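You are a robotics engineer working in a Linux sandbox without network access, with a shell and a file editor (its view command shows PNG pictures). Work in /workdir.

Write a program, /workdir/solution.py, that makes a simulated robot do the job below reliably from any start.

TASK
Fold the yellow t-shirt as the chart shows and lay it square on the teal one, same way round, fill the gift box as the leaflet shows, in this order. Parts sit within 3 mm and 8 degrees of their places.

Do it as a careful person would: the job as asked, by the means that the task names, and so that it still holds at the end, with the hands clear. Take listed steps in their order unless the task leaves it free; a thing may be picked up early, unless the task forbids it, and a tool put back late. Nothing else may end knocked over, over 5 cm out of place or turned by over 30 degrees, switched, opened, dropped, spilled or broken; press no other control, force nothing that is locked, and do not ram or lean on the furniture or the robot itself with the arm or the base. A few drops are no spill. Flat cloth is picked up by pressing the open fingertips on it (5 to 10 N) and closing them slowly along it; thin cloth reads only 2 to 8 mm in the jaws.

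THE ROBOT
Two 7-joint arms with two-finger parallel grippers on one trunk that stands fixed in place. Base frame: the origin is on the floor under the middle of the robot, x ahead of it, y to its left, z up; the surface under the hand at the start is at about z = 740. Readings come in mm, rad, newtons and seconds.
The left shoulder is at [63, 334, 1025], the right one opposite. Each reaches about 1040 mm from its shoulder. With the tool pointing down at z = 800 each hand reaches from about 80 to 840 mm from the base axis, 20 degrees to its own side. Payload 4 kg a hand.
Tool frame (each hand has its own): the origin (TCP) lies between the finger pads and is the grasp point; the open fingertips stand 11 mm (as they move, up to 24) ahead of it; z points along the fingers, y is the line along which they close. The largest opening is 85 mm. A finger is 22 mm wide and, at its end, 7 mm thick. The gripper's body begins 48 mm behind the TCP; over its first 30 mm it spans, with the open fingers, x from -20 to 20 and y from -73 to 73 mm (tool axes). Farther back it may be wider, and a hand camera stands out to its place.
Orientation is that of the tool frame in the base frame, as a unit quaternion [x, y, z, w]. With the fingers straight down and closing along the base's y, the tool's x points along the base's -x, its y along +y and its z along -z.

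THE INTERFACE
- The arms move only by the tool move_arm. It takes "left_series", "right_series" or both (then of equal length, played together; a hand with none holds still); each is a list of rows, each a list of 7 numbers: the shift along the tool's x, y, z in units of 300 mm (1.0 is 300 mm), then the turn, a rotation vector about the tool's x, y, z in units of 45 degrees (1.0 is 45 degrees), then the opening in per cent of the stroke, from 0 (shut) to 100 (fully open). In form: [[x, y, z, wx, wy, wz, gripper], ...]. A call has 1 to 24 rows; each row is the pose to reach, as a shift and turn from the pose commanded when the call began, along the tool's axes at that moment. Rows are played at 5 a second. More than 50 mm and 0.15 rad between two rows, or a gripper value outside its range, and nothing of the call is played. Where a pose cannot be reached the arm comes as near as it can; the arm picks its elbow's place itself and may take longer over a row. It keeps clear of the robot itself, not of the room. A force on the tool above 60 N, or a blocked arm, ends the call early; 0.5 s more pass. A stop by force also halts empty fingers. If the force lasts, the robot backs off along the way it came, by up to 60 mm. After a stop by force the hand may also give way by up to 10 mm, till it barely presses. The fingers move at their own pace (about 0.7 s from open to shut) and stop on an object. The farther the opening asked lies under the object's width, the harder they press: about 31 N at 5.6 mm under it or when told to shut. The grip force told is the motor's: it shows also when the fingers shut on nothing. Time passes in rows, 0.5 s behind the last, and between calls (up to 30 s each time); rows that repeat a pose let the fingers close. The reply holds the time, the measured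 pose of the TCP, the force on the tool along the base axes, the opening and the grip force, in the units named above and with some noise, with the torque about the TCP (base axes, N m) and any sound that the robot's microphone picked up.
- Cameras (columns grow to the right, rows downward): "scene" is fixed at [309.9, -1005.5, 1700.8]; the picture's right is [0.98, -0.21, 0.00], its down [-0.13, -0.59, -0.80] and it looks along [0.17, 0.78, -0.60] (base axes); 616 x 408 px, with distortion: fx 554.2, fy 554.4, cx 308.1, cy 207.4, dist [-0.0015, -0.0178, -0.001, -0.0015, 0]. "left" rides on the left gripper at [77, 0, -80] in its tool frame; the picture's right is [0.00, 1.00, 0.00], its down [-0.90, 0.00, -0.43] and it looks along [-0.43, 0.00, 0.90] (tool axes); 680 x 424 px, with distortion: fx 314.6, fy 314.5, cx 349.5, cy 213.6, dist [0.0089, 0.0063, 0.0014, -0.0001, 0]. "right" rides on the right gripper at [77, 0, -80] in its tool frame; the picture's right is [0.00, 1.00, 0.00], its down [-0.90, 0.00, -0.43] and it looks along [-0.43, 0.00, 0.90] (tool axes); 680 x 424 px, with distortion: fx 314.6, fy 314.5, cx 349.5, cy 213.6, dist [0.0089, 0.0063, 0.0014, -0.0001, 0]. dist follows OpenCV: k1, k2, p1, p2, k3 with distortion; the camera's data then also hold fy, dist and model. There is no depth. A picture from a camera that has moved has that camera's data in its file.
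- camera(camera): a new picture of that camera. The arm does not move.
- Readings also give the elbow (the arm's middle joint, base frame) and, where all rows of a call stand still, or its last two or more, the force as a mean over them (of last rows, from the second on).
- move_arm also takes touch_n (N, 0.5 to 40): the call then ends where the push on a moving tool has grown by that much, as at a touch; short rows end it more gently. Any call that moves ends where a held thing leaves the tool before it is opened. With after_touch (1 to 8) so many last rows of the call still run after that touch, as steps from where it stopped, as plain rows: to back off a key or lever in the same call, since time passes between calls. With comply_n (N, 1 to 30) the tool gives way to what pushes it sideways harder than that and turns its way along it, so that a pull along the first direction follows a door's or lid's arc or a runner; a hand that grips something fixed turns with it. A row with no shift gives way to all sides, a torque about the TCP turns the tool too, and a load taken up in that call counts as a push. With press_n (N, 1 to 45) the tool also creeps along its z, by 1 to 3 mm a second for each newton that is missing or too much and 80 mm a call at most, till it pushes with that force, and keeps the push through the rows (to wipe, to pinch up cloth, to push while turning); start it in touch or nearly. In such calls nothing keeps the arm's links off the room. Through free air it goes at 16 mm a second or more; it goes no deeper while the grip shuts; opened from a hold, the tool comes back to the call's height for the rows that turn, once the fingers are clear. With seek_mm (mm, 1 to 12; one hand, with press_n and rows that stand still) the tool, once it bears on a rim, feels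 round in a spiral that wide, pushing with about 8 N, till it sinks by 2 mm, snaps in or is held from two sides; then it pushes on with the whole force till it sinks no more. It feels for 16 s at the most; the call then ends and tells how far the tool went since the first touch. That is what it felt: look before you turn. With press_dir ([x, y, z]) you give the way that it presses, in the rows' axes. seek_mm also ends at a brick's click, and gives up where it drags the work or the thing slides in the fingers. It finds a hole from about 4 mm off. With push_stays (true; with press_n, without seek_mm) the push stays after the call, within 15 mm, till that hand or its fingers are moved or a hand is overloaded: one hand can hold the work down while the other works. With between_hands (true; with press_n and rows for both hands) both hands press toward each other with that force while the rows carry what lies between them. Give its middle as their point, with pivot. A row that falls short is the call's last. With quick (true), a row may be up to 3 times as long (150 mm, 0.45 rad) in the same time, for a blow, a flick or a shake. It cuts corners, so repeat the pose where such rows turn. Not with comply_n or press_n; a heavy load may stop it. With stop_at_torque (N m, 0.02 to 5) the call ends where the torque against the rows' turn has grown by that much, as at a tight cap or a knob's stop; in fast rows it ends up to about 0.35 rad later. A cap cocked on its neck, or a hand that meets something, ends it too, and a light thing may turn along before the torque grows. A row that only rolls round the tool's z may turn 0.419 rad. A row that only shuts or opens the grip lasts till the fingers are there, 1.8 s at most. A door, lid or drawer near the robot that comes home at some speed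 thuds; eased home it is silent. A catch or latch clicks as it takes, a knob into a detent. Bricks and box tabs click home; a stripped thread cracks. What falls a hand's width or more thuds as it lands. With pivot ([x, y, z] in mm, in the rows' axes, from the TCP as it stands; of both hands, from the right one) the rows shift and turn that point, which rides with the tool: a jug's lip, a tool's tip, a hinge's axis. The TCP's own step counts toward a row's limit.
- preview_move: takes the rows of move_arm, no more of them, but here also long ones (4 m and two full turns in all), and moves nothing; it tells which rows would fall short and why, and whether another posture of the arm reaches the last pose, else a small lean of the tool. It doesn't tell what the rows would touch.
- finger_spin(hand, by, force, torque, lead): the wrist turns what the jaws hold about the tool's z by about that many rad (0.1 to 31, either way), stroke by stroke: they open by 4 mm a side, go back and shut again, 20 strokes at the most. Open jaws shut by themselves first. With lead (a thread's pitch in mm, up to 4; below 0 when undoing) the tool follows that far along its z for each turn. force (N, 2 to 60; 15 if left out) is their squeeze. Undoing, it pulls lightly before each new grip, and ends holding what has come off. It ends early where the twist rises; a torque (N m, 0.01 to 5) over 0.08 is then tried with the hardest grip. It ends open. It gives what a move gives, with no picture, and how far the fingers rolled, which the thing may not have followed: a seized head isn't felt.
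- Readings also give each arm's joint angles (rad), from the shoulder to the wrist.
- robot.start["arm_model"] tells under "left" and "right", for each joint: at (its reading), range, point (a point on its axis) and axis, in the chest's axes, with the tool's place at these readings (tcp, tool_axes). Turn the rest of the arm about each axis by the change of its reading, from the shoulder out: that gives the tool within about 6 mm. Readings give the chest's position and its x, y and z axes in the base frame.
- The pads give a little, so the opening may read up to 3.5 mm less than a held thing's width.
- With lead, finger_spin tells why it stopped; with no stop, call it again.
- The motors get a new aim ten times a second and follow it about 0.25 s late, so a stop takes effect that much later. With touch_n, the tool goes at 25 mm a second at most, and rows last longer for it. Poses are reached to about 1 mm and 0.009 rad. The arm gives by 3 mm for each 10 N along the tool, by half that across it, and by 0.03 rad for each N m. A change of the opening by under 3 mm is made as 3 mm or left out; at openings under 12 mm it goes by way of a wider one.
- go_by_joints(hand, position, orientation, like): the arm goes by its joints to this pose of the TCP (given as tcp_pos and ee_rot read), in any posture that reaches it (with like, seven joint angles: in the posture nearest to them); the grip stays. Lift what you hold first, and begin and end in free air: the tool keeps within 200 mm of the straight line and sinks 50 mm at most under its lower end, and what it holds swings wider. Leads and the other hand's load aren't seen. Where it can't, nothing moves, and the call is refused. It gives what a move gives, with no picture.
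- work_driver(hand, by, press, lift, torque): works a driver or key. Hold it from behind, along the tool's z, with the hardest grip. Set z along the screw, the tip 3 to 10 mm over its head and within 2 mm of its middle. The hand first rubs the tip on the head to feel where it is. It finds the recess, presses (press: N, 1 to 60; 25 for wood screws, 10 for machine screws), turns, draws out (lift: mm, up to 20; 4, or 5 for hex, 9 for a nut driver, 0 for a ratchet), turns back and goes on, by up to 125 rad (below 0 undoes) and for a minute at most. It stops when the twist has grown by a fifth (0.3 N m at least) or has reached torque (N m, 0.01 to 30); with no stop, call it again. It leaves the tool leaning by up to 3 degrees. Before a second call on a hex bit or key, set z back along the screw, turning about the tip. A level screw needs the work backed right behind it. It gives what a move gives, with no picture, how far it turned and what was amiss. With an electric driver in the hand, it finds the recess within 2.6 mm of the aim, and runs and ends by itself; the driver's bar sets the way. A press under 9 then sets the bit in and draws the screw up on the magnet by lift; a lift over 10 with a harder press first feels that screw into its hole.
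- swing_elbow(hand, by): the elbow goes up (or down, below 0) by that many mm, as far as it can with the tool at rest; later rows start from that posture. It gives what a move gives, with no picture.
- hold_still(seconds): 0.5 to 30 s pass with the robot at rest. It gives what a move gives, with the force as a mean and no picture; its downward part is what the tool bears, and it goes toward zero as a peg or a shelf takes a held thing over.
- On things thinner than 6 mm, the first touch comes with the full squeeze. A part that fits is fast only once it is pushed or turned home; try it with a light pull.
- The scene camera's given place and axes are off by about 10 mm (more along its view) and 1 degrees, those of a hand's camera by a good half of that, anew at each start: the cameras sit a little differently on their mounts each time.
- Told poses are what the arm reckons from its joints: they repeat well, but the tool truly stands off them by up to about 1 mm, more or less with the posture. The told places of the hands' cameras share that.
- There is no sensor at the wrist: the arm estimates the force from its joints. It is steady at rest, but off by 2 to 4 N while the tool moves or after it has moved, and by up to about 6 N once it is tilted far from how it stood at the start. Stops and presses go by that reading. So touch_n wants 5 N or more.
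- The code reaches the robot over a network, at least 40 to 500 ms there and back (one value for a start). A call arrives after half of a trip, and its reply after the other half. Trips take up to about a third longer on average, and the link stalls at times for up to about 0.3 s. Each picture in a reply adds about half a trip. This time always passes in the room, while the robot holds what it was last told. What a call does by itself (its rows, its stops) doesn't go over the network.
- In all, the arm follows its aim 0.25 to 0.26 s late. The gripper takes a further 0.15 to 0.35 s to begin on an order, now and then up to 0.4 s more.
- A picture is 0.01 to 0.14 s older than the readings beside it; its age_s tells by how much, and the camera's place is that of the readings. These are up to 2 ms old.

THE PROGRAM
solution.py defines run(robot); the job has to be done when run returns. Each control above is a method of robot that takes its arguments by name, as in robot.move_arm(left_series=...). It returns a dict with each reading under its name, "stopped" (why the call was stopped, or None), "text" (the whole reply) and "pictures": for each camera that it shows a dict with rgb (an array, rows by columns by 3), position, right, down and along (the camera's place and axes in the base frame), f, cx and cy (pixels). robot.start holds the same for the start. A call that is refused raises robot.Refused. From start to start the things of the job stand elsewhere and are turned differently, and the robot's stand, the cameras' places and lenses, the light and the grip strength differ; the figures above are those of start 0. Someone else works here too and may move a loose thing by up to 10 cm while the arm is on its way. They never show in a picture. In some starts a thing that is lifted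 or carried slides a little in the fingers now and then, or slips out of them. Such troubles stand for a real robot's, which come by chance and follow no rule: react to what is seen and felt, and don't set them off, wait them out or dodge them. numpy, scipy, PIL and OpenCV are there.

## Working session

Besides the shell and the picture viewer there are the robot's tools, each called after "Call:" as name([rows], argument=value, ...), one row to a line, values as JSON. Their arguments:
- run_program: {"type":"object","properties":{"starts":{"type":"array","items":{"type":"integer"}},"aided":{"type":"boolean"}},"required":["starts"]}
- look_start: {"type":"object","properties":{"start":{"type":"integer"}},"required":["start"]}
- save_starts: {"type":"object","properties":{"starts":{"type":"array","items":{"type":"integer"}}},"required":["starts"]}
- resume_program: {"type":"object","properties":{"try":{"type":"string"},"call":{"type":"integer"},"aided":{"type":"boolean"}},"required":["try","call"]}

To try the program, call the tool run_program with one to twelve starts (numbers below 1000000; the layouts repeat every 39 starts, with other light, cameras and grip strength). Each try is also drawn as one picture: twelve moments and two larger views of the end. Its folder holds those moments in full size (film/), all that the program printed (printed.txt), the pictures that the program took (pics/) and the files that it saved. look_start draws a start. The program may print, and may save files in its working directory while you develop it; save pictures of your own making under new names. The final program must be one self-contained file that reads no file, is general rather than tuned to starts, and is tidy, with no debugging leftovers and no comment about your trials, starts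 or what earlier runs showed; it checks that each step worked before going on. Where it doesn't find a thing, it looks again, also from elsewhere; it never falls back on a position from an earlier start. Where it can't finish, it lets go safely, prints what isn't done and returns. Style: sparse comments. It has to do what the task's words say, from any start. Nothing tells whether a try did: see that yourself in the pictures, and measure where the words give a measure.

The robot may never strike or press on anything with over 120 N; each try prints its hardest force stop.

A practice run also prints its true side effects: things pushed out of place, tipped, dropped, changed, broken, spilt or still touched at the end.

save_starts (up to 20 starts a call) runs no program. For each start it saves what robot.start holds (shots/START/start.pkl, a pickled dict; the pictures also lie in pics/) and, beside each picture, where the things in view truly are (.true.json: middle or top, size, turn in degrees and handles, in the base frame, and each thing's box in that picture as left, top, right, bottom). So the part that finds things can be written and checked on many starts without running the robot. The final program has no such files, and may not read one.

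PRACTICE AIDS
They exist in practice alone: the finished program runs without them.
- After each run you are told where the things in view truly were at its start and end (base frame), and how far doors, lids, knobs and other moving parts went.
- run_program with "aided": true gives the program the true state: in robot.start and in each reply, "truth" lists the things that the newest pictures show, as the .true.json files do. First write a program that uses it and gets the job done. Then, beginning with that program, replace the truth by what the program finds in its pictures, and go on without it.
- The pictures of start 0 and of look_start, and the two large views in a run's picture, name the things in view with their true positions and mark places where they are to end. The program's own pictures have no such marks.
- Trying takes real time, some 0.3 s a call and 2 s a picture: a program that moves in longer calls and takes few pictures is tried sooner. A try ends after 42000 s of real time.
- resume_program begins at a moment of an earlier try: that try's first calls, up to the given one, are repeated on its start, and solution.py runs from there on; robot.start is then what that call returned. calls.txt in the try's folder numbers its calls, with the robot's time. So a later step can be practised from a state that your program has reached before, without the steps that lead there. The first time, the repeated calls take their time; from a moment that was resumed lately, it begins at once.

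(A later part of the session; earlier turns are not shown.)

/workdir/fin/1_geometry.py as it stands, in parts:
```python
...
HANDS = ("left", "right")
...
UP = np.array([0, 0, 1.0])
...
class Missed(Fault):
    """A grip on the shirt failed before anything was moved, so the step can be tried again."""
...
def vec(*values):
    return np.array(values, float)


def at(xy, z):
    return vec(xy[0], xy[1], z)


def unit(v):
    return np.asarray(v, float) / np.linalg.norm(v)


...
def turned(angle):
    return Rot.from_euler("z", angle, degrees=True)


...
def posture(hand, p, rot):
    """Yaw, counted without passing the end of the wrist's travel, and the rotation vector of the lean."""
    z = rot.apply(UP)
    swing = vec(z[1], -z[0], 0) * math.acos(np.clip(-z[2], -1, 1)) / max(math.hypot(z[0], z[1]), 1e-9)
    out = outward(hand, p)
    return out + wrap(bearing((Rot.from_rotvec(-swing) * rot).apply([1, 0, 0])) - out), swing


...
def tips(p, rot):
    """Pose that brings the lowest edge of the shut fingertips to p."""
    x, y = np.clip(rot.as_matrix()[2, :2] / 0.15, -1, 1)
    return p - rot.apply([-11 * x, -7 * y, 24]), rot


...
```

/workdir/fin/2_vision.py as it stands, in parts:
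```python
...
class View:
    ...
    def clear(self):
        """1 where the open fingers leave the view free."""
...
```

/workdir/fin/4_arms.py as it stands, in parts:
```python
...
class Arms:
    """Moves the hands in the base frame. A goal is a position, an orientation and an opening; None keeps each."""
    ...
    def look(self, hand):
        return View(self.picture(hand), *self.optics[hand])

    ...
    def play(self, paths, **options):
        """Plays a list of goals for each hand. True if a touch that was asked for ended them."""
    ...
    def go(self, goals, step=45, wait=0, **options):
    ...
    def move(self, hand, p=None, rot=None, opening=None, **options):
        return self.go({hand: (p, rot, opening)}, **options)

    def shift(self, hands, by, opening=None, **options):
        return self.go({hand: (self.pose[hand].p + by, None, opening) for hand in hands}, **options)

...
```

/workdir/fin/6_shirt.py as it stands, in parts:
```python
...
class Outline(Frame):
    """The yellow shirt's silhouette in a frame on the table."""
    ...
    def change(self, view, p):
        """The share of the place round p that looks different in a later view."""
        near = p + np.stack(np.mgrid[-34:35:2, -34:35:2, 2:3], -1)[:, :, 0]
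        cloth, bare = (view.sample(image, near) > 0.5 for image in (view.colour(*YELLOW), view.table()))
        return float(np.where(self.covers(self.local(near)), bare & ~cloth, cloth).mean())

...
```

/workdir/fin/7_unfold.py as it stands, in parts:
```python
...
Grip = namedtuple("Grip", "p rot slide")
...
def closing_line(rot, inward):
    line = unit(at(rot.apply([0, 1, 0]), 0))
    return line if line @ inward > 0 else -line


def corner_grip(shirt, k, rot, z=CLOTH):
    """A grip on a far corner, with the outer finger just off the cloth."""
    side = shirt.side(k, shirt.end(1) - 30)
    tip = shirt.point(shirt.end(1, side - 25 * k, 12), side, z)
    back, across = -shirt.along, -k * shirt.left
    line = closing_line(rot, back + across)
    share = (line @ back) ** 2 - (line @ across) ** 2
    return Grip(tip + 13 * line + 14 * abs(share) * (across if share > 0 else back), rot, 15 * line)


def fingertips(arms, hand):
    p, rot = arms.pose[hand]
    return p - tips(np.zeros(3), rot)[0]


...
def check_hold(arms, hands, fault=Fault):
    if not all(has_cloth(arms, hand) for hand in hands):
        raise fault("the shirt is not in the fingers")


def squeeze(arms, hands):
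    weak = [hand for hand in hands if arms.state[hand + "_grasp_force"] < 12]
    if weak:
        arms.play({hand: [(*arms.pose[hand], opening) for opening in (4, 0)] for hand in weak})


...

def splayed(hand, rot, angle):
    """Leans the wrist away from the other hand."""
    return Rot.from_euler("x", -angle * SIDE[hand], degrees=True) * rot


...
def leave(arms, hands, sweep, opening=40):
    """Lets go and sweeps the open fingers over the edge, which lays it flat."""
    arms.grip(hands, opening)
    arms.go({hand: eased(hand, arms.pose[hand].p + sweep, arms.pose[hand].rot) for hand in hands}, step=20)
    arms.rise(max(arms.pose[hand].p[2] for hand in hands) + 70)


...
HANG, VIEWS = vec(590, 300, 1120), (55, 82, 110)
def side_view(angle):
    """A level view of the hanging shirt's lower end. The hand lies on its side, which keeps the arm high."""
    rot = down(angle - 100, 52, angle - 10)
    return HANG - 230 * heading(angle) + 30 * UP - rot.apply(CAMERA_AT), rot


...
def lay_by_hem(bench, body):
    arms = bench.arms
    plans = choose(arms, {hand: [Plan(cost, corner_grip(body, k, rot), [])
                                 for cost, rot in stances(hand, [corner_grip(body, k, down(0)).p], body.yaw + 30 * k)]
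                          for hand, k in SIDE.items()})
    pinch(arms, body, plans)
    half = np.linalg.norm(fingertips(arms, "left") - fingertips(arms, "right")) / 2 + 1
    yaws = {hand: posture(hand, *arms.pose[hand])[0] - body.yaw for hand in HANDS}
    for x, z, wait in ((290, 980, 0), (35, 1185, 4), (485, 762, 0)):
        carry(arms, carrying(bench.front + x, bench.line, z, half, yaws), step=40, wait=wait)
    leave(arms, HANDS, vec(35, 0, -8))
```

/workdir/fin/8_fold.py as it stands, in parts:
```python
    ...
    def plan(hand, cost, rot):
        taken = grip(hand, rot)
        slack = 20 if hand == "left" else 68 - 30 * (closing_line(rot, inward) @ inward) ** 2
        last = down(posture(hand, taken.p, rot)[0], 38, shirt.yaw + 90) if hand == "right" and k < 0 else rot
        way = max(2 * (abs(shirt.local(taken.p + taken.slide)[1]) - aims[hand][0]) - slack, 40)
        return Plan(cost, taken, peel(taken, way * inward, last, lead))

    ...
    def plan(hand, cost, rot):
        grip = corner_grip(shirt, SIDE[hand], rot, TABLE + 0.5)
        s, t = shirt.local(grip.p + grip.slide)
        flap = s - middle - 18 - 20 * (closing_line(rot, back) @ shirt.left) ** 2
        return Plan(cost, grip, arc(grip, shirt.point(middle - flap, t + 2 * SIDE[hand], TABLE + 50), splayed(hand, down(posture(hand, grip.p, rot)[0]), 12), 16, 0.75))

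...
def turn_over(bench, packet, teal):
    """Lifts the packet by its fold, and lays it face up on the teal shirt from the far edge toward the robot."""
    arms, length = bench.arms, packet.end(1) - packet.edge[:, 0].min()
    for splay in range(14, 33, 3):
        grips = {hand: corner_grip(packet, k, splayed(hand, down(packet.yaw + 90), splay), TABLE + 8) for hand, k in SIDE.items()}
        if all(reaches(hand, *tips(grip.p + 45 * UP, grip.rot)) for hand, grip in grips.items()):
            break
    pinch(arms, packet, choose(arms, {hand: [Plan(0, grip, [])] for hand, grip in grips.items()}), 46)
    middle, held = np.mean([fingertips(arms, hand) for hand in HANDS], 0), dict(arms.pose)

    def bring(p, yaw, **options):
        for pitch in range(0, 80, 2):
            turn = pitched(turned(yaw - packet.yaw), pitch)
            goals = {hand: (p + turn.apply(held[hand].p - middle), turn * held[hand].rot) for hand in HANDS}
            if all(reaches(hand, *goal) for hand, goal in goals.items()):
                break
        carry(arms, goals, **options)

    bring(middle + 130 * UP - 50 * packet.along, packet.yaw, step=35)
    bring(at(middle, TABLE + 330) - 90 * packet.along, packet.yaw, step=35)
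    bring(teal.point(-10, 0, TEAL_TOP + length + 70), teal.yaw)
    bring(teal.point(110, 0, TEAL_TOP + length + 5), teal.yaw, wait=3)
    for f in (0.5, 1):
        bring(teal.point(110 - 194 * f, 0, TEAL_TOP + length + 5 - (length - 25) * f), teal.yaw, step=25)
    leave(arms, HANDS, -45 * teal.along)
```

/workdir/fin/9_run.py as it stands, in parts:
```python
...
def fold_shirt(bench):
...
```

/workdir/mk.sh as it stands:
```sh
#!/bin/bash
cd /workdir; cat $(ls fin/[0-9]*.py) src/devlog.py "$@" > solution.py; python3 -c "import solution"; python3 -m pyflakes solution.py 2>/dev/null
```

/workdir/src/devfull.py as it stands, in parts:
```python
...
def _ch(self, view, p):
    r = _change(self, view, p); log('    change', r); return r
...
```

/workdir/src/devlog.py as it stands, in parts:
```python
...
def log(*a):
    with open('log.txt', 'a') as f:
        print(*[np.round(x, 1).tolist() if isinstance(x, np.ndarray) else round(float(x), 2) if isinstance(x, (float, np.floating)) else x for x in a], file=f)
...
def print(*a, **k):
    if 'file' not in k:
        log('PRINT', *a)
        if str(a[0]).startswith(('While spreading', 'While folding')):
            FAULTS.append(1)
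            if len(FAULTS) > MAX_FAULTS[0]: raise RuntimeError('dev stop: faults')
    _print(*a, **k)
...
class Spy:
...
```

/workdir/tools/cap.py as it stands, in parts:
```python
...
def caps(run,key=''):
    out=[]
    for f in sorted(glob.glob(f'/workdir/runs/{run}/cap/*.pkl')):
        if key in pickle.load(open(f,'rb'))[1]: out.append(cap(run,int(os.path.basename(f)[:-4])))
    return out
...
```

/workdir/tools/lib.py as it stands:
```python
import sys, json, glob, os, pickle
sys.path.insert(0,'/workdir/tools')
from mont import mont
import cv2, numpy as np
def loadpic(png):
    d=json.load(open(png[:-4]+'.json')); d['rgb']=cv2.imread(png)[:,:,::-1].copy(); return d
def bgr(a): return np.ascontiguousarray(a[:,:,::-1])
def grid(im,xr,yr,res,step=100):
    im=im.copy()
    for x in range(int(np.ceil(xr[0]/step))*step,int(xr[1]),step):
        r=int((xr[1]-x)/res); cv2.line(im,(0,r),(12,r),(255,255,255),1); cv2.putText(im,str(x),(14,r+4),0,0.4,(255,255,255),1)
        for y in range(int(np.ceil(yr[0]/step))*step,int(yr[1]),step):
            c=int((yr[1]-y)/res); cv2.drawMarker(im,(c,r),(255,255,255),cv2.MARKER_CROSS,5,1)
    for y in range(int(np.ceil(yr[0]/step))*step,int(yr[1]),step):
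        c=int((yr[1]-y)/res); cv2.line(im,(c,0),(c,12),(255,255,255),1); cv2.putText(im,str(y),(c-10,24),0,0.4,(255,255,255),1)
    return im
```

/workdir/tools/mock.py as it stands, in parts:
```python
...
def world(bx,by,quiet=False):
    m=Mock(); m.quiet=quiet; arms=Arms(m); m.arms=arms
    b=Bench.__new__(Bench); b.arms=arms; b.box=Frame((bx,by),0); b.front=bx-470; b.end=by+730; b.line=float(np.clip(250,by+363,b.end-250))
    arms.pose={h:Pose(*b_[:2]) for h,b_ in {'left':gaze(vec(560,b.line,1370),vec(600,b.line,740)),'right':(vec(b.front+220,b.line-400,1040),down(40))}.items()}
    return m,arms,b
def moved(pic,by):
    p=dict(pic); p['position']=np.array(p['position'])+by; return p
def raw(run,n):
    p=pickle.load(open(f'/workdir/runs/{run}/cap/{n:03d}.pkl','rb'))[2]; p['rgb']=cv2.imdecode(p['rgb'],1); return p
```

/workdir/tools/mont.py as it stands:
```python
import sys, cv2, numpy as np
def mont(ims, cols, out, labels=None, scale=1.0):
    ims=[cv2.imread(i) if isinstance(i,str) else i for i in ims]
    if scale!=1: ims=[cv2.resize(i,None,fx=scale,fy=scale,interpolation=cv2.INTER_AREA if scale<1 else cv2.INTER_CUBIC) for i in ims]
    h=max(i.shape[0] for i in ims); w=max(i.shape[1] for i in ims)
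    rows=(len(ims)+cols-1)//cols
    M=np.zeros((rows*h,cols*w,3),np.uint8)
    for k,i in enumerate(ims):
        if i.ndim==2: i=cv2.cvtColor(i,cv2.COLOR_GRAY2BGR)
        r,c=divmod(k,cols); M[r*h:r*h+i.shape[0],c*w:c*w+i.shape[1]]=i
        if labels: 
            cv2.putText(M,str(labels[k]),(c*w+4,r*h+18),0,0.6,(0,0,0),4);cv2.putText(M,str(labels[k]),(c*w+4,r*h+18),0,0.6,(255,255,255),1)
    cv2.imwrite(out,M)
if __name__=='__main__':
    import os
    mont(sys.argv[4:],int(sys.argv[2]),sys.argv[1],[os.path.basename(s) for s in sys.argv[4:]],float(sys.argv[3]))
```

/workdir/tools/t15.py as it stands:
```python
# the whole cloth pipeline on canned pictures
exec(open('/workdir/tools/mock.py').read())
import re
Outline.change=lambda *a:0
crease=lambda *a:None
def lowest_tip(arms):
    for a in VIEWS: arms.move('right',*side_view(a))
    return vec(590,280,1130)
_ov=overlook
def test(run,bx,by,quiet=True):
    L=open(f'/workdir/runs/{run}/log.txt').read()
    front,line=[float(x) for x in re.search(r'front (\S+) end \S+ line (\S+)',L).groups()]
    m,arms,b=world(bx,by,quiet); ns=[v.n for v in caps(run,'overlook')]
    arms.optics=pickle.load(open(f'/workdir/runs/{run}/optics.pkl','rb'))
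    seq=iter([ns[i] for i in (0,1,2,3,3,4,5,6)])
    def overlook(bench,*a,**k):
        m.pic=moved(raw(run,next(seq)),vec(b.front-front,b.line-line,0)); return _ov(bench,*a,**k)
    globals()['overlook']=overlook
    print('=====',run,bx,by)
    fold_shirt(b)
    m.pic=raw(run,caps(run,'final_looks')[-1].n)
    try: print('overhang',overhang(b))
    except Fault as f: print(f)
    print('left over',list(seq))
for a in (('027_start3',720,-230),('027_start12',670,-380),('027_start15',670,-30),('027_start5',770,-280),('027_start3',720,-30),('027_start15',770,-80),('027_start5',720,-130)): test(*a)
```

```bash
cd /workdir; for s in 0 12; do awk '/STEP turn_over/{f=1} f' runs/030_start$s/log.txt | cut -c1-200 | grep -v -E 'came|change|preview' | head -20; done
```

```text
STEP turn_over call 182
   sides [[97, -80], [95, -79], [96, -77]] ends -212.0 4.0 area 36146 [529.1, 247.8, 0.0] -0.3 [[323, 275, 742], [352, 243, 744], [431, 188, 755], [443, 238, 757], [331, 264, 742]] 785.0 0.25
    choose ('left', 0, 90, 14) ('right', 0, 90, 14)
184 t322 r1431 move pinch:1061<turn_over:1290 | l [517.2, 325.7, 818.9] F[1, 0, 1] w38.8 g0 e1345 | r [519.3, 188.7, 820.0] F[1, -2, -2] w38.8 g0 e1223
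187 t324 r1445 move pinch:1064<turn_over:1290 | l [517.4, 325.3, 774.6] F[1, 0, 1] w38.8 g0 e1322 | r [518.9, 189.7, 774.6] F[1, 0, -1] w38.8 g1 e1202
188 t327 r1476 move pinch:1066<turn_over:1290 | l [503.0, 325.6, 775.1] F[2, 0, 3] w7.1 g24 e1329 | r [504.0, 190.1, 774.9] F[1, 1, 0] w6.8 g27 e1209
189 t328 r1488 move pinch:1070<turn_over:1290 | l [502.6, 325.6, 780.2] F[0, 0, 0] w7.1 g24 e1332 | r [503.2, 189.7, 779.3] F[-1, 0, -2] w6.8 g27 e1211
190 t329 r1510 move carry:1088<carry:1520 | l [451.6, 325.8, 910.2] F[2, 0, 0] w7.1 g24 e1408 | r [453.8, 189.7, 909.6] F[1, -1, -3] w6.8 g27 e1292
191 t331 r1535 move carry:1088<carry:1520 | l [411.9, 325.9, 1096.4] F[0, -1, 0] w7.1 g24 e1442 | r [413.6, 190.5, 1095.9] F[0, 0, -3] w6.8 g27 e1338
192 t334 r1598 move carry:1088<carry:1520 | l [694.9, -6.2, 1077.1] F[0, 1, -1] w7.1 g23 e1302 | r [698.3, -141.3, 1076.6] F[2, 0, -3] w6.8 g26 e1328
193 t337 r1626 move carry:1088<carry:1520 | l [809.4, -5.4, 1008.5] F[1, 0, 2] w6.8 g24 e1255 | r [811.7, -141.7, 1009.3] F[0, 0, -4] w6.8 g26 e1285
   hang [[812, -32, 793], [811, -116, 813], [819, -144, 886], [827, -94, 898], [845, -73, 789]] 1010.0 0.08
195 t339 r1652 move carry:1088<carry:1520 | l [722.1, -6.8, 916.4] F[2, -2, 2] w6.8 g23 e1223 | r [724.3, -141.8, 917.5] F[2, 0, -1] w6.8 g26 e1249
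196 t341 r1676 move carry:1088<carry:1520 | l [627.9, -6.8, 821.8] F[0, 0, 2] w6.8 g22 e1257 | r [630.1, -142.7, 821.8] F[1, 0, -1] w6.5 g26 e1258
197 t343 r1689 move leave:1094<turn_over:1307 | l [627.7, -6.8, 820.7] F[0, 0, 2] w34.0 g0 e1256 | r [630.1, -142.7, 821.7] F[1, 0, -1] w33.7 g0 e1258
198 t344 r1699 move leave:1095<turn_over:1307 | l [582.3, -7.1, 821.8] F[1, 1, 0] w34.0 g0 e1287 | r [585.9, -142.8, 821.3] F[1, 0, -2] w33.7 g0 e1284
199 t346 r1708 move rise:557<leave:1096 | l [583.1, -6.2, 891.1] F[0, 1, 0] w34.0 g0 e1313 | r [585.6, -142.5, 890.8] F[0, -1, -2] w33.7 g0 e1314
200 t351 r1711 move final_looks:1524<overhang:1529 | l [623.5, 202.3, 907.3] F[-1, 2, 1] w85.3 g0 e1200 | r [630.1, -76.7, 1021.3] F[2, 1, -1] w85.3 g0 e1382
201 t352 r1712 move final_looks:1524<overhang:1529 | l [624.8, 210.7, 907.9] F[-4, 1, 0] w85.3 g0 e1185 | r [632.5, -74.7, 1026.6] F[1, 1, -1] w85.3 g0 e1383
END [713.0, -73.9, 0.0] [[84, -90, 2], [82, 95, 9], [-122, 77, 23], [-120, -83, 28]] 805.0 [[65, 52, 10], [50, -44, 10], [-1, -64, 20], [-1, -17, 19], [96, 7, 1]]
STEP turn_over call 161
   sides [[84, -92], [86, -91], [88, -85]] ends -207.0 3.0 area 36323 [487.2, 95.1, 0.0] -0.72 [[285, 104, 744], [279, 77, 742], [380, 90, 767], [391, 63, 754], [288, 100, 742]] 780.0 0.26
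    choose ('left', 0, 89, 14) ('right', 0, 89, 14)
163 t373 r1769 move pinch:1061<turn_over:1290 | l [478.1, 165.8, 819.4] F[-1, 0, -1] w39.4 g0 e1351 | r [477.3, 29.1, 819.3] F[1, -4, 1] w39.8 g0 e1332
166 t376 r1776 move pinch:1064<turn_over:1290 | l [478.0, 165.5, 774.1] F[-2, 2, 0] w39.4 g0 e1328 | r [477.4, 28.9, 774.8] F[1, -3, 4] w39.8 g0 e1309
167 t384 r1846 move pinch:1066<turn_over:1290 | l [463.2, 165.7, 775.0] F[-2, 0, 2] w5.5 g27 e1333 | r [462.5, 29.5, 775.5] F[3, -2, 2] w5.9 g31 e1314
168 t385 r1869 move pinch:1070<turn_over:1290 | l [462.7, 165.6, 780.0] F[-4, 0, -2] w5.5 g27 e1336 | r [462.6, 29.9, 780.0] F[1, -3, 1] w5.9 g30 e1317
169 t387 r1888 move carry:1088<carry:1520 | l [412.9, 166.6, 910.1] F[0, 0, -4] w5.5 g27 e1413 | r [412.2, 29.8, 910.4] F[0, -2, 0] w5.9 g30 e1390
170 t390 r1907 move carry:1088<carry:1520 | l [372.9, 166.8, 1096.0] F[-1, 0, -3] w5.5 g26 e1445 | r [371.6, 30.7, 1095.9] F[1, -1, 0] w5.9 g30 e1428
171 t393 r1939 move carry:1088<carry:1520 | l [642.1, -257.4, 1065.1] F[-1, -2, -2] w5.1 g26 e1254 | r [642.1, -394.1, 1066.1] F[-1, -1, 0] w5.5 g30 e1422
172 t395 r1957 move carry:1088<carry:1520 | l [756.6, -257.6, 996.1] F[-3, -2, -4] w5.1 g26 e1187 | r [757.1, -394.4, 996.0] F[-2, -2, 0] w5.1 g28 e1354
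   hang [[780, -290, 786], [775, -362, 785], [765, -339, 850], [793, -361, 857], [808, -323, 781]] 996.0 0.09
174 t399 r1988 move carry:1088<carry:1520 | l [667.6, -257.6, 909.6] F[-2, -1, -5] w5.1 g25 e1190 | r [667.9, -393.9, 910.4] F[2, -1, 0] w5.1 g28 e1369
175 t401 r2012 move carry:1088<carry:1520 | l [579.4, -257.7, 820.6] F[-1, 0, -1] w5.1 g25 e1166 | r [579.5, -393.4, 820.8] F[2, -1, 0] w5.1 g27 e1341
176 t404 r2034 move leave:1094<turn_over:1307 | l [579.8, -257.3, 820.2] F[0, 0, -3] w33.9 g0 e1170 | r [579.8, -393.7, 821.0] F[2, -1, 0] w33.9 g0 e1342
177 t405 r2045 move leave:1095<turn_over:1307 | l [534.8, -257.5, 820.4] F[-2, -1, -2] w33.9 g0 e1206 | r [535.4, -393.5, 821.6] F[0, -1, 0] w33.9 g0 e1360
178 t407 r2048 move rise:557<leave:1096 | l [533.9, -257.6, 890.6] F[-1, 0, -4] w33.9 g0 e1229 | r [534.5, -393.8, 890.1] F[1, -3, -1] w33.9 g0 e1388
179 t412 r2051 move final_looks:1524<overhang:1529 | l [577.0, -48.7, 906.4] F[-4, -3, -4] w85.0 g0 e1122 | r [584.1, -328.6, 1021.2] F[0, -2, -1] w85.0 g0 e1425
180 t414 r2051 move final_looks:1524<overhang:1529 | l [579.4, -40.2, 907.2] F[-4, -2, -2] w85.0 g0 e1098 | r [586.1, -325.6, 1026.2] F[0, -2, -1] w85.0 g0 e1425
END [667.0, -325.8, 0.0] [[100, -98, 5], [107, 88, 14], [-109, 78, 23], [-102, -80, 31]] 800.0 [[80, 39, 9], [79, -41, 4], [25, -13, 5], [35, -35, 18], [112, 0, 1]]
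```

```bash
cd /workdir; for s in 29 12 23 0; do echo "== $s"; python3 - $s <<'E'
import re,sys
L=open(f'runs/029_start{sys.argv[1]}/log.txt').read().split('\n')
out=[];cur=[]
for l in L:
    m=re.search(r'move (\w+):(\d+)<(\w+).*?\| l \[.*?\] F\[.*?, (-?\d+)\] w(\S+) g(\S+)',l)
    if 'choose' in l and cur: out.append(' '.join(cur)); cur=[]
    if m and (m[2] in('1069','1070') or m[1] in('squeeze','carry')): cur.append('%s%s/%s'%({'squeeze':'S'}.get(m[1],''),m[5],m[6])+('!' if '!!' in l else ''))
print(' | '.join(out))
E
done; grep -h -B1 -A1 'squeeze' runs/02[0-8]*/log.txt | cut -c1-170 | head -20
```

```text
== 29
6.4/16 6.4/15 6.4/16 6.1/16 6.1/16 | 3.8/3 3.8/3 S3.8/3 3.8/3 3.5/2 3.5/2 | 3.5/21 3.5/21 3.5/21 3.5/20 3.5/20 | 5.8/4 4.8/2 S4.8/2 3.2/21 3.2/20 3.2/21 | 8.0/21 8.0/20 8.0/20 7.7/20 7.7/20 | 3.8/21 3.8/21 3.8/21 3.8/20 3.8/21 | 5.1/3 4.8/3 S4.8/3 4.8/3 3.2/20 3.2/21 | 6.7/18 6.7/16 6.7/17 6.4/16 6.4/16 | 6.4/7 6.1/7 S4.8/21 4.8/21 4.5/20 4.5/20 | 6.7/6 6.4/5 S5.1/18 5.1/17 4.8/16 4.8/16 | 6.7/13 6.4/12 6.4/13 6.4/12 6.4/12 | 6.1/12 5.1/21 5.1/21 4.8/21 4.8/21 | 4.5/21 4.5/21 4.5/21 3.8/21 3.8/21 | 2.6/21 2.6/21 2.6/21 2.6/21 2.6/21 | 0.0/17 0.0/17 | 3.5/21 3.5/20 3.5/21 3.5/21 3.5/20 | 4.8/21 4.8/21 4.8/21 4.5/21 4.5/21 | 5.1/4 4.8/3 S4.8/3 4.8/3 4.8/3 4.8/3 | 4.8/4 4.5/3 S4.5/2 4.5/3 3.8/2 3.8/2 | 3.5/20 3.5/21 3.5/21 3.5/21 3.5/21 | 3.5/21 3.5/21 3.5/21 3.2/21 3.2/21 | 6.1/14 3.8/21 3.8/20 3.5/21 3.5/21 | 3.8/20 3.5/21 3.5/21 3.5/20 3.5/20 | 4.5/6 3.8/4 S3.2/21 3.2/21 2.6/21 2.6/21 | 2.9/21 2.9/21 2.9/21 2.9/20 2.9/21 | 3.5/5 3.5/5 S2.9/21 2.9/21 2.9/21 2.9/20 | 3.8/21 3.8/21 3.8/21 3.8/21 3.8/21 | 4.5/7 4.5/7 S3.5/21 3.2/21 3.2/21 3.2/21 | 3.2/21 3.2/21 3.2/21 3.2/21 3.2/21
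== 12
7.0/6 7.0/6 S5.1/36 5.1/35 4.7/36 4.7/36 | 4.7/36 4.3/36 4.3/36 3.9/36 3.9/36 | 4.7/35 4.7/36 4.7/36 4.3/36 4.3/36 | 3.1/36 3.1/36 3.1/36 3.1/36 3.1/36 | 4.7/36 4.7/36 4.7/36 4.3/36 4.3/36 | 4.3/35 4.3/36 4.3/36 4.3/36 4.3/35 | 2.3/36 2.3/36 2.3/36 2.3/36 2.3/36 | 4.7/6 4.3/6 S4.3/6 4.3/6 4.3/6 4.3/6 | 4.3/6 3.9/6 S3.9/6 3.9/7 3.9/6 3.9/5 | 3.9/36 3.9/36 3.9/36 3.9/36 3.9/36 | 5.5/36 5.5/35 5.5/36 5.5/36 5.5/36 | 3.1/9 3.1/8 S2.3/36 2.3/35 2.3/36 2.3/36 | 3.1/36 3.1/36 3.1/36 3.1/36 3.1/36 | 2.7/36 2.7/36 2.7/36 2.3/36 2.3/36 | 4.7/4 4.7/4 S4.7/4 4.7/4 4.7/4 4.7/4 | 4.3/36 4.3/36 4.3/36 4.3/36 4.3/36 | 3.1/13 3.1/14 3.1/13 3.1/13 3.1/12 | 5.9/11 4.7/36 4.7/36 4.7/36 4.7/36 | 0.0/28 0.0/28 | 0.0/25 0.0/26 | 3.5/37 3.5/36 3.5/36 3.1/35 3.1/36 | 5.9/13 4.7/36 4.7/35 4.3/36 4.3/36 | 5.1/36 5.1/36 5.1/35 4.7/36 4.7/35 | 5.5/6 5.1/5 S3.5/36 3.5/36 2.7/36 2.7/36 | 2.7/36 2.7/36 2.7/35 2.7/36 2.7/36 | 1.6/36 1.6/36 1.6/36 1.6/36 1.6/36 | 2.7/35 2.3/36 2.3/36 2.3/36 2.3/36 | 3.1/36 3.1/36 3.1/35 3.1/36 3.1/36 | 2.7/36 2.7/36 2.7/36 2.7/36 2.7/36
== 23
6.8/7 6.5/7 S5.1/33 5.1/32 4.9/32 4.9/32 | 5.9/18 5.1/41 5.1/42 4.3/42 4.3/42 | 6.8/16 6.8/15 6.8/15 6.5/14 6.5/14 | 4.1/11 4.1/11 S3.2/42 3.2/42 3.2/41 3.2/42 | 5.1/10 4.9/10 S4.9/10 4.9/10 4.3/7 4.3/8 | 4.3/14 4.1/12 4.1/13 4.1/12 4.1/12 | 5.9/5 4.1/42 4.1/42 3.5/42 3.5/42 | 4.9/5 4.9/5 S3.2/42 3.2/41 3.2/42 3.2/42 | 7.3/5 4.9/42 4.9/42 4.3/42 4.3/42 | 5.9/7 5.7/5 S4.1/42 4.1/42 3.5/42 3.5/42 | 4.9/41 4.9/41 4.3/42 4.1/42 4.1/42 | 2.7/41 2.7/42 2.7/42 2.4/42 2.4/42 | 4.3/9 4.3/9 S4.3/9 4.3/9 3.5/5 3.5/5 | 3.5/41 3.5/42 3.5/42 3.2/42 3.2/42 | 4.9/42 4.9/42 4.9/42 4.3/42 4.3/42 | 4.1/42 4.1/42 4.1/42 4.1/42 4.1/42 | 4.9/13 4.3/12 4.3/12 4.3/12 4.3/12 | 2.4/42 2.4/42 2.4/42 2.4/42 2.4/42 | 4.9/42 4.9/41 4.9/42 4.3/42 4.3/42 | 1.9/42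 1.9/42 1.9/42 1.9/42 1.9/42 | 4.9/11 4.3/10 S4.3/10 4.3/10 4.3/9 4.3/9 | 7.3/7 6.8/6 S4.9/29 4.3/29 4.1/26 4.1/26 | 4.3/42 4.3/42 4.3/42 4.1/42 4.1/42 | 3.2/42 3.2/42 3.2/42 3.2/41 3.2/42 | 2.7/41 2.7/42 2.7/42 2.7/41 2.7/42 | 1.9/42 1.9/42 1.9/42 1.9/42 1.9/42 | 2.7/42 2.7/42 2.7/42 2.7/42 2.7/42 | 6.8/11 6.5/10 S5.1/34 5.1/34 4.9/32 4.9/32 | 4.3/7 4.3/8 S4.3/8 4.3/7 4.3/6 4.3/7
== 0
6.1/18 6.1/17 6.1/18 5.1/31 5.1/31 | 3.1/31 3.1/31 3.1/31 3.1/30 3.1/30 | 2.4/31 2.4/31 2.4/31 2.4/31 2.4/30 | 4.1/31 4.1/31 4.1/31 4.1/31 4.1/30 | 3.7/30 3.7/31 3.7/31 3.7/31 3.7/30 | 2.7/30 2.7/29 2.7/30 2.7/29 2.7/29 | 6.8/4 3.7/31 3.7/31 3.7/31 3.7/31 | 4.1/30 4.1/31 4.1/31 4.1/31 4.1/31 | 5.1/21 5.1/21 5.1/20 4.4/18 4.4/19 | 6.5/6 6.1/4 S4.4/31 4.4/30 4.1/31 4.1/31 | 3.1/10 3.1/10 S2.7/31 2.7/31 2.4/31 2.4/31 | 4.1/7 4.1/6 S3.1/31 3.1/31 2.7/31 2.7/31 | 4.8/31 4.8/31 4.8/31 4.4/30 4.4/31 | 4.4/31 4.1/31 4.1/30 4.1/31 4.1/31 | 5.1/7 4.8/7 S4.8/6 4.8/6 4.8/6 4.8/6 | 4.4/30 4.4/31 4.4/31 4.4/31 4.4/31 | 3.1/31 3.1/31 3.1/31 2.7/30 2.7/31 | 5.4/20 5.4/20 5.4/19 4.4/31 4.4/31 | 3.7/3 2.4/31 2.4/31 2.4/30 2.4/31 | 3.7/31 3.7/30 3.7/30 2.7/31 2.7/30 | 2.7/5 2.7/5 S2.4/31 2.0/31 2.4/31 2.4/31 | 2.7/31 2.7/30 2.7/31 2.7/31 2.7/31 | 3.1/8 3.1/8 S2.4/30 2.4/31 2.4/31 2.4/31 | 4.8/6 4.8/6 S4.8/5 4.8/6 4.4/5 4.4/5 | 5.4/5 5.4/5 S4.1/30 4.1/31 3.7/31 3.7/31 | 7.5/9 7.1/8 S5.4/30 5.4/31 5.1/31 5.1/31 | 6.1/4 3.1/30 3.1/31 3.1/30 3.1/31 | 4.4/4 4.4/4 S4.4/4 4.4/3 4.4/3 4.4/3 | 4.1/31 4.1/31 4.1/31 3.7/31 3.7/31
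90 t164 r887 move pinch:983<lay_by_hem:1031 | l [586.4, 476.0, 772.4] F[1, 0, 0] w3.6 g11 | r [569.5, 191.0, 772.6] F[-1, 2, 0] w3.1 g8
91 t165 r896 move squeeze:973<pinch:984 | l [586.5, 475.9, 772.4] F[1, 0, 0] w2.7 g44 | r [569.3, 190.5, 773.1] F[-1, 3, 0] w2.3 g44
92 t167 r917 move carry:990<lay_by_hem:1032 | l [494.7, 464.2, 1000.3] F[1, 1, 1] w2.7 g44 | r [495.0, 220.7, 1000.6] F[0, -1, 1] w2.3 g43
--
53 t101 r647 move run:1125<<module>:75 | r [580.7, 246.8, 966.4] F[0, 0, 0] w3.3 g9
54 t103 r671 move squeeze:973<run:1125 | r [580.7, 246.8, 966.4] F[0, 0, 0] w2.4 g40
55 t103 r674 came run:1125<<module>:75 right
--
67 t125 r276 move pinch:983<hang_by_cuff:1007 | l [603.0, 321.7, 771.8] F[0, -5, 0] w5.9 g12
68 t131 r427 move squeeze:973<pinch:984 | l [603.2, 321.6, 772.0] F[0, -5, 0] w5.9 g12
69 t133 r459 move hang_by_cuff:1008<run:1116 | l [603.0, 322.0, 999.8] F[0, -3, 1] w5.9 g11
--
64 t145 r239 move pinch:1038<hang_by_cuff:1069 | l [518.5, 130.7, 772.5] F[0, -1, -3] w7.0 g6
65 t147 r260 move squeeze:1024<pinch:1039 | l [518.7, 130.6, 772.8] F[0, -1, -3] w5.5 g26
66 t149 r282 move carry:1050<hang_by_cuff:1071 | l [517.7, 129.9, 1000.1] F[-1, -2, -4] w5.5 g25
--
71 t142 r529 move lay_by_cuffs:1102<run:1313 | r [578.3, 260.1, 1037.7] F[-4, -2, -1] w2.9 g5
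72 t143 r546 move squeeze:1024<lay_by_cuffs:1103 | r [578.3, 260.1, 1037.7] F[-3, -2, -1] w2.4 g24
73 t147 r588 move carry:1050<lay_by_cuffs:1104 | l [599.7, 375.5, 1279.6] F[-2, -2, 1] w4.8 g23 | r [600.3, 95.4, 1080.3] F[-2, 0, 0] w2.4 g24
--
```

```bash
cd /workdir; sed -n 60,70p runs/030_start29/calls.txt | cut -c1-160; cat > src/d30.py <<'E'

def run(robot):
    arms = Arms(Spy(robot)); arms.opening['left'] = 0
    def g(*seq):
        log('TRY', seq); arms.play({'left': [(*arms.pose['left'], o) for o in seq]})
    g(0, 0); g(4); g(0); g(4, 0); g(6); g(0); g(6, 0); g(9); g(0); g(9, 0)
E
./mk.sh src/d30.py
```

```text
60 131.4 s move_arm
61 131.9 s camera
62 132.8 s preview_move
63 134.8 s move_arm
64 135.4 s camera
65 137.3 s move_arm
66 143.4 s move_arm
67 144.6 s move_arm
68 150.8 s move_arm
69 153.1 s move_arm
70 157.6 s move_arm
```

Call:
resume_program(try="030_start29", call=68, aided=true)

```text
start 29: the program ran to its end; ended at 194 s after 10 calls; force stops 0; side effects: gb tee is still touched; picture: runs/031_start29/film.png
truly, at the start (base frame, mm): yellow t-shirt middle [695.0, 474.0, 761.0], its own corners (two of the hem, then the upper outer ends) [[660.0, 463.0, 751.0], [685.0, 475.0, 741.0], [726.0, 428.0, 741.0], [608.0, 519.0, 741.0]], the middle of its top edge [721.0, 527.0, 743.0], 22% lying open; small glasses case middle [542.0, 71.0, 759.0], turned 2.0 degrees; strap tin middle [495.0, -226.0, 757.0], turned 71.0 degrees; lens mist bottle middle [533.0, -100.0, 783.0], turned 115.0 degrees; sun stick middle [453.0, 13.0, 771.0], turned -19.0 degrees; wipes box middle [535.0, 233.0, 770.0], turned 14.0 degrees; gift box middle [720.0, -30.0, 754.0], turned -90.0 degrees; folded teal t-shirt middle [717.0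, 25.0, 754.0], turned -90.0 degrees; blue cloth middle [666.0, -292.0, 762.0], its own corners [[679.0, -345.0, 740.0], [778.0, -297.0, 740.0], [721.0, -346.0, 771.0], [630.0, -225.0, 740.0]], 20% lying open
truly, at the end (base frame, mm): yellow t-shirt middle [694.0, 473.0, 761.0], its own corners (two of the hem, then the upper outer ends) [[660.0, 463.0, 751.0], [684.0, 475.0, 741.0], [726.0, 428.0, 741.0], [607.0, 509.0, 741.0]], the middle of its top edge [721.0, 527.0, 743.0], 22% lying open; small glasses case middle [411.0, -335.0, 759.0], turned -91.0 degrees; strap tin middle [495.0, -226.0, 757.0], turned 71.0 degrees; lens mist bottle middle [533.0, -100.0, 783.0], turned 115.0 degrees; sun stick middle [453.0, 13.0, 771.0], turned -19.0 degrees; wipes box middle [441.0, -89.0, 770.0], turned 82.0 degrees; gift box middle [720.0, -30.0, 754.0], turned -90.0 degrees; folded teal t-shirt middle [717.0, 25.0, 754.0], turned -90.0 degrees; blue cloth middle [666.0, -292.0, 762.0], its own corners [[679.0, -345.0, 740.0], [778.0, -297.0, 740.0], [721.0, -346.0, 771.0], [630.0, -225.0, 740.0]], 20% lying open
```

```bash
cd /workdir; cut -c1-200 runs/031_start29/log.txt
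```

```text
TRY (0, 0)
1 t152 r211 move g:1498<run:1499 | l [601.6, 501.9, 772.8] F[-1, 0, 0] w6.7 g7 e1282
TRY (4,)
2 t154 r219 move g:1498<run:1499 | l [601.6, 501.9, 772.8] F[-1, 0, 0] w6.7 g7 e1282
TRY (0,)
3 t160 r259 move g:1498<run:1499 | l [601.6, 502.0, 772.8] F[-1, 0, 0] w6.7 g8 e1282
TRY (4, 0)
4 t166 r297 move g:1498<run:1499 | l [601.6, 501.9, 772.8] F[-1, 0, 0] w6.7 g8 e1282
TRY (6,)
5 t167 r306 move g:1498<run:1499 | l [601.6, 502.0, 772.8] F[-1, 0, 0] w6.7 g8 e1282
TRY (0,)
6 t173 r345 move g:1498<run:1499 | l [601.6, 501.9, 772.8] F[-1, 0, 0] w6.7 g8 e1282
TRY (6, 0)
7 t179 r386 move g:1498<run:1499 | l [601.6, 502.0, 772.8] F[-1, 0, 0] w6.7 g8 e1282
TRY (9,)
8 t182 r404 move g:1498<run:1499 | l [601.6, 501.9, 772.9] F[-1, 0, 0] w8.3 g3 e1282
TRY (0,)
9 t188 r457 move g:1498<run:1499 | l [601.6, 501.9, 772.9] F[-1, 0, 0] w8.3 g2 e1282
TRY (9, 0)
10 t194 r519 move g:1498<run:1499 | l [601.6, 501.9, 772.9] F[-1, 0, 0] w8.3 g2 e1282
```

```bash
cd /workdir; cat > src/d30.py <<'E'

def run(robot):
    arms = Arms(Spy(robot)); arms.opening['left'] = 0
    def g(*seq):
        log('TRY', seq); arms.play({'left': [(*arms.pose['left'], o) for o in seq]})
    log('jiggle'); p, rot = arms.pose['left']
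    arms.play({'left': [(p + 12 * UP, turned(7) * rot, 0), (p + 24 * UP, rot, 0), (p + 24 * UP, rot, 0)]})
    arms.move('left', p - 5 * UP, step=15)
    g(18); g(0)
    arms.shift(['left'], 6 * UP)
E
./mk.sh src/d30.py
```

```text
(no output)
```

Call:
resume_program(try="030_start29", call=68, aided=true)

```text
start 29: the program ran to its end; ended at 164 s after 5 calls; force stops 0; side effects: gb tee is still touched; picture: runs/032_start29/film.png
truly, at the start (base frame, mm): yellow t-shirt middle [695.0, 474.0, 761.0], its own corners (two of the hem, then the upper outer ends) [[660.0, 463.0, 751.0], [685.0, 475.0, 741.0], [726.0, 428.0, 741.0], [608.0, 519.0, 741.0]], the middle of its top edge [721.0, 527.0, 743.0], 22% lying open; small glasses case middle [542.0, 71.0, 759.0], turned 2.0 degrees; strap tin middle [495.0, -226.0, 757.0], turned 71.0 degrees; lens mist bottle middle [533.0, -100.0, 783.0], turned 115.0 degrees; sun stick middle [453.0, 13.0, 771.0], turned -19.0 degrees; wipes box middle [535.0, 233.0, 770.0], turned 14.0 degrees; gift box middle [720.0, -30.0, 754.0], turned -90.0 degrees; folded teal t-shirt middle [717.0, 25.0, 754.0], turned -90.0 degrees; blue cloth middle [666.0, -292.0, 762.0], its own corners [[679.0, -345.0, 740.0], [778.0, -297.0, 740.0], [721.0, -346.0, 771.0], [630.0, -225.0, 740.0]], 20% lying open
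truly, at the end (base frame, mm): yellow t-shirt middle [693.0, 473.0, 761.0], its own corners (two of the hem, then the upper outer ends) [[660.0, 463.0, 750.0], [684.0, 475.0, 741.0], [726.0, 428.0, 741.0], [606.0, 507.0, 741.0]], the middle of its top edge [720.0, 527.0, 743.0], 22% lying open; small glasses case middle [411.0, -335.0, 759.0], turned -91.0 degrees; strap tin middle [495.0, -226.0, 757.0], turned 71.0 degrees; lens mist bottle middle [533.0, -100.0, 783.0], turned 115.0 degrees; sun stick middle [453.0, 13.0, 771.0], turned -19.0 degrees; wipes box middle [441.0, -89.0, 770.0], turned 82.0 degrees; gift box middle [720.0, -30.0, 754.0], turned -90.0 degrees; folded teal t-shirt middle [717.0, 25.0, 754.0], turned -90.0 degrees; blue cloth middle [666.0, -292.0, 762.0], its own corners [[679.0, -345.0, 740.0], [778.0, -297.0, 740.0], [721.0, -346.0, 771.0], [630.0, -225.0, 740.0]], 20% lying open
```

```bash
cd /workdir; cut -c1-200 runs/032_start29/log.txt
```

```text
jiggle
1 t152 r70 move run:1500<<module>:75 | l [601.4, 502.5, 796.4] F[0, -1, -1] w6.7 g7 e1294
2 t154 r84 move run:1501<<module>:75 | l [602.5, 502.4, 769.2] F[-1, -1, 6] w6.7 g7 e1280
TRY (18,)
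3 t156 r108 move g:1498<run:1502 | l [602.6, 502.6, 770.7] F[-1, 0, 1] w15.7 g0 e1281
TRY (0,)
4 t162 r168 move g:1498<run:1502 | l [602.7, 502.7, 770.4] F[-1, -1, 1] w7.7 g4 e1281
5 t163 r180 move run:1503<<module>:75 | l [601.3, 502.4, 773.8] F[-1, -2, 0] w7.7 g4 e1284
```

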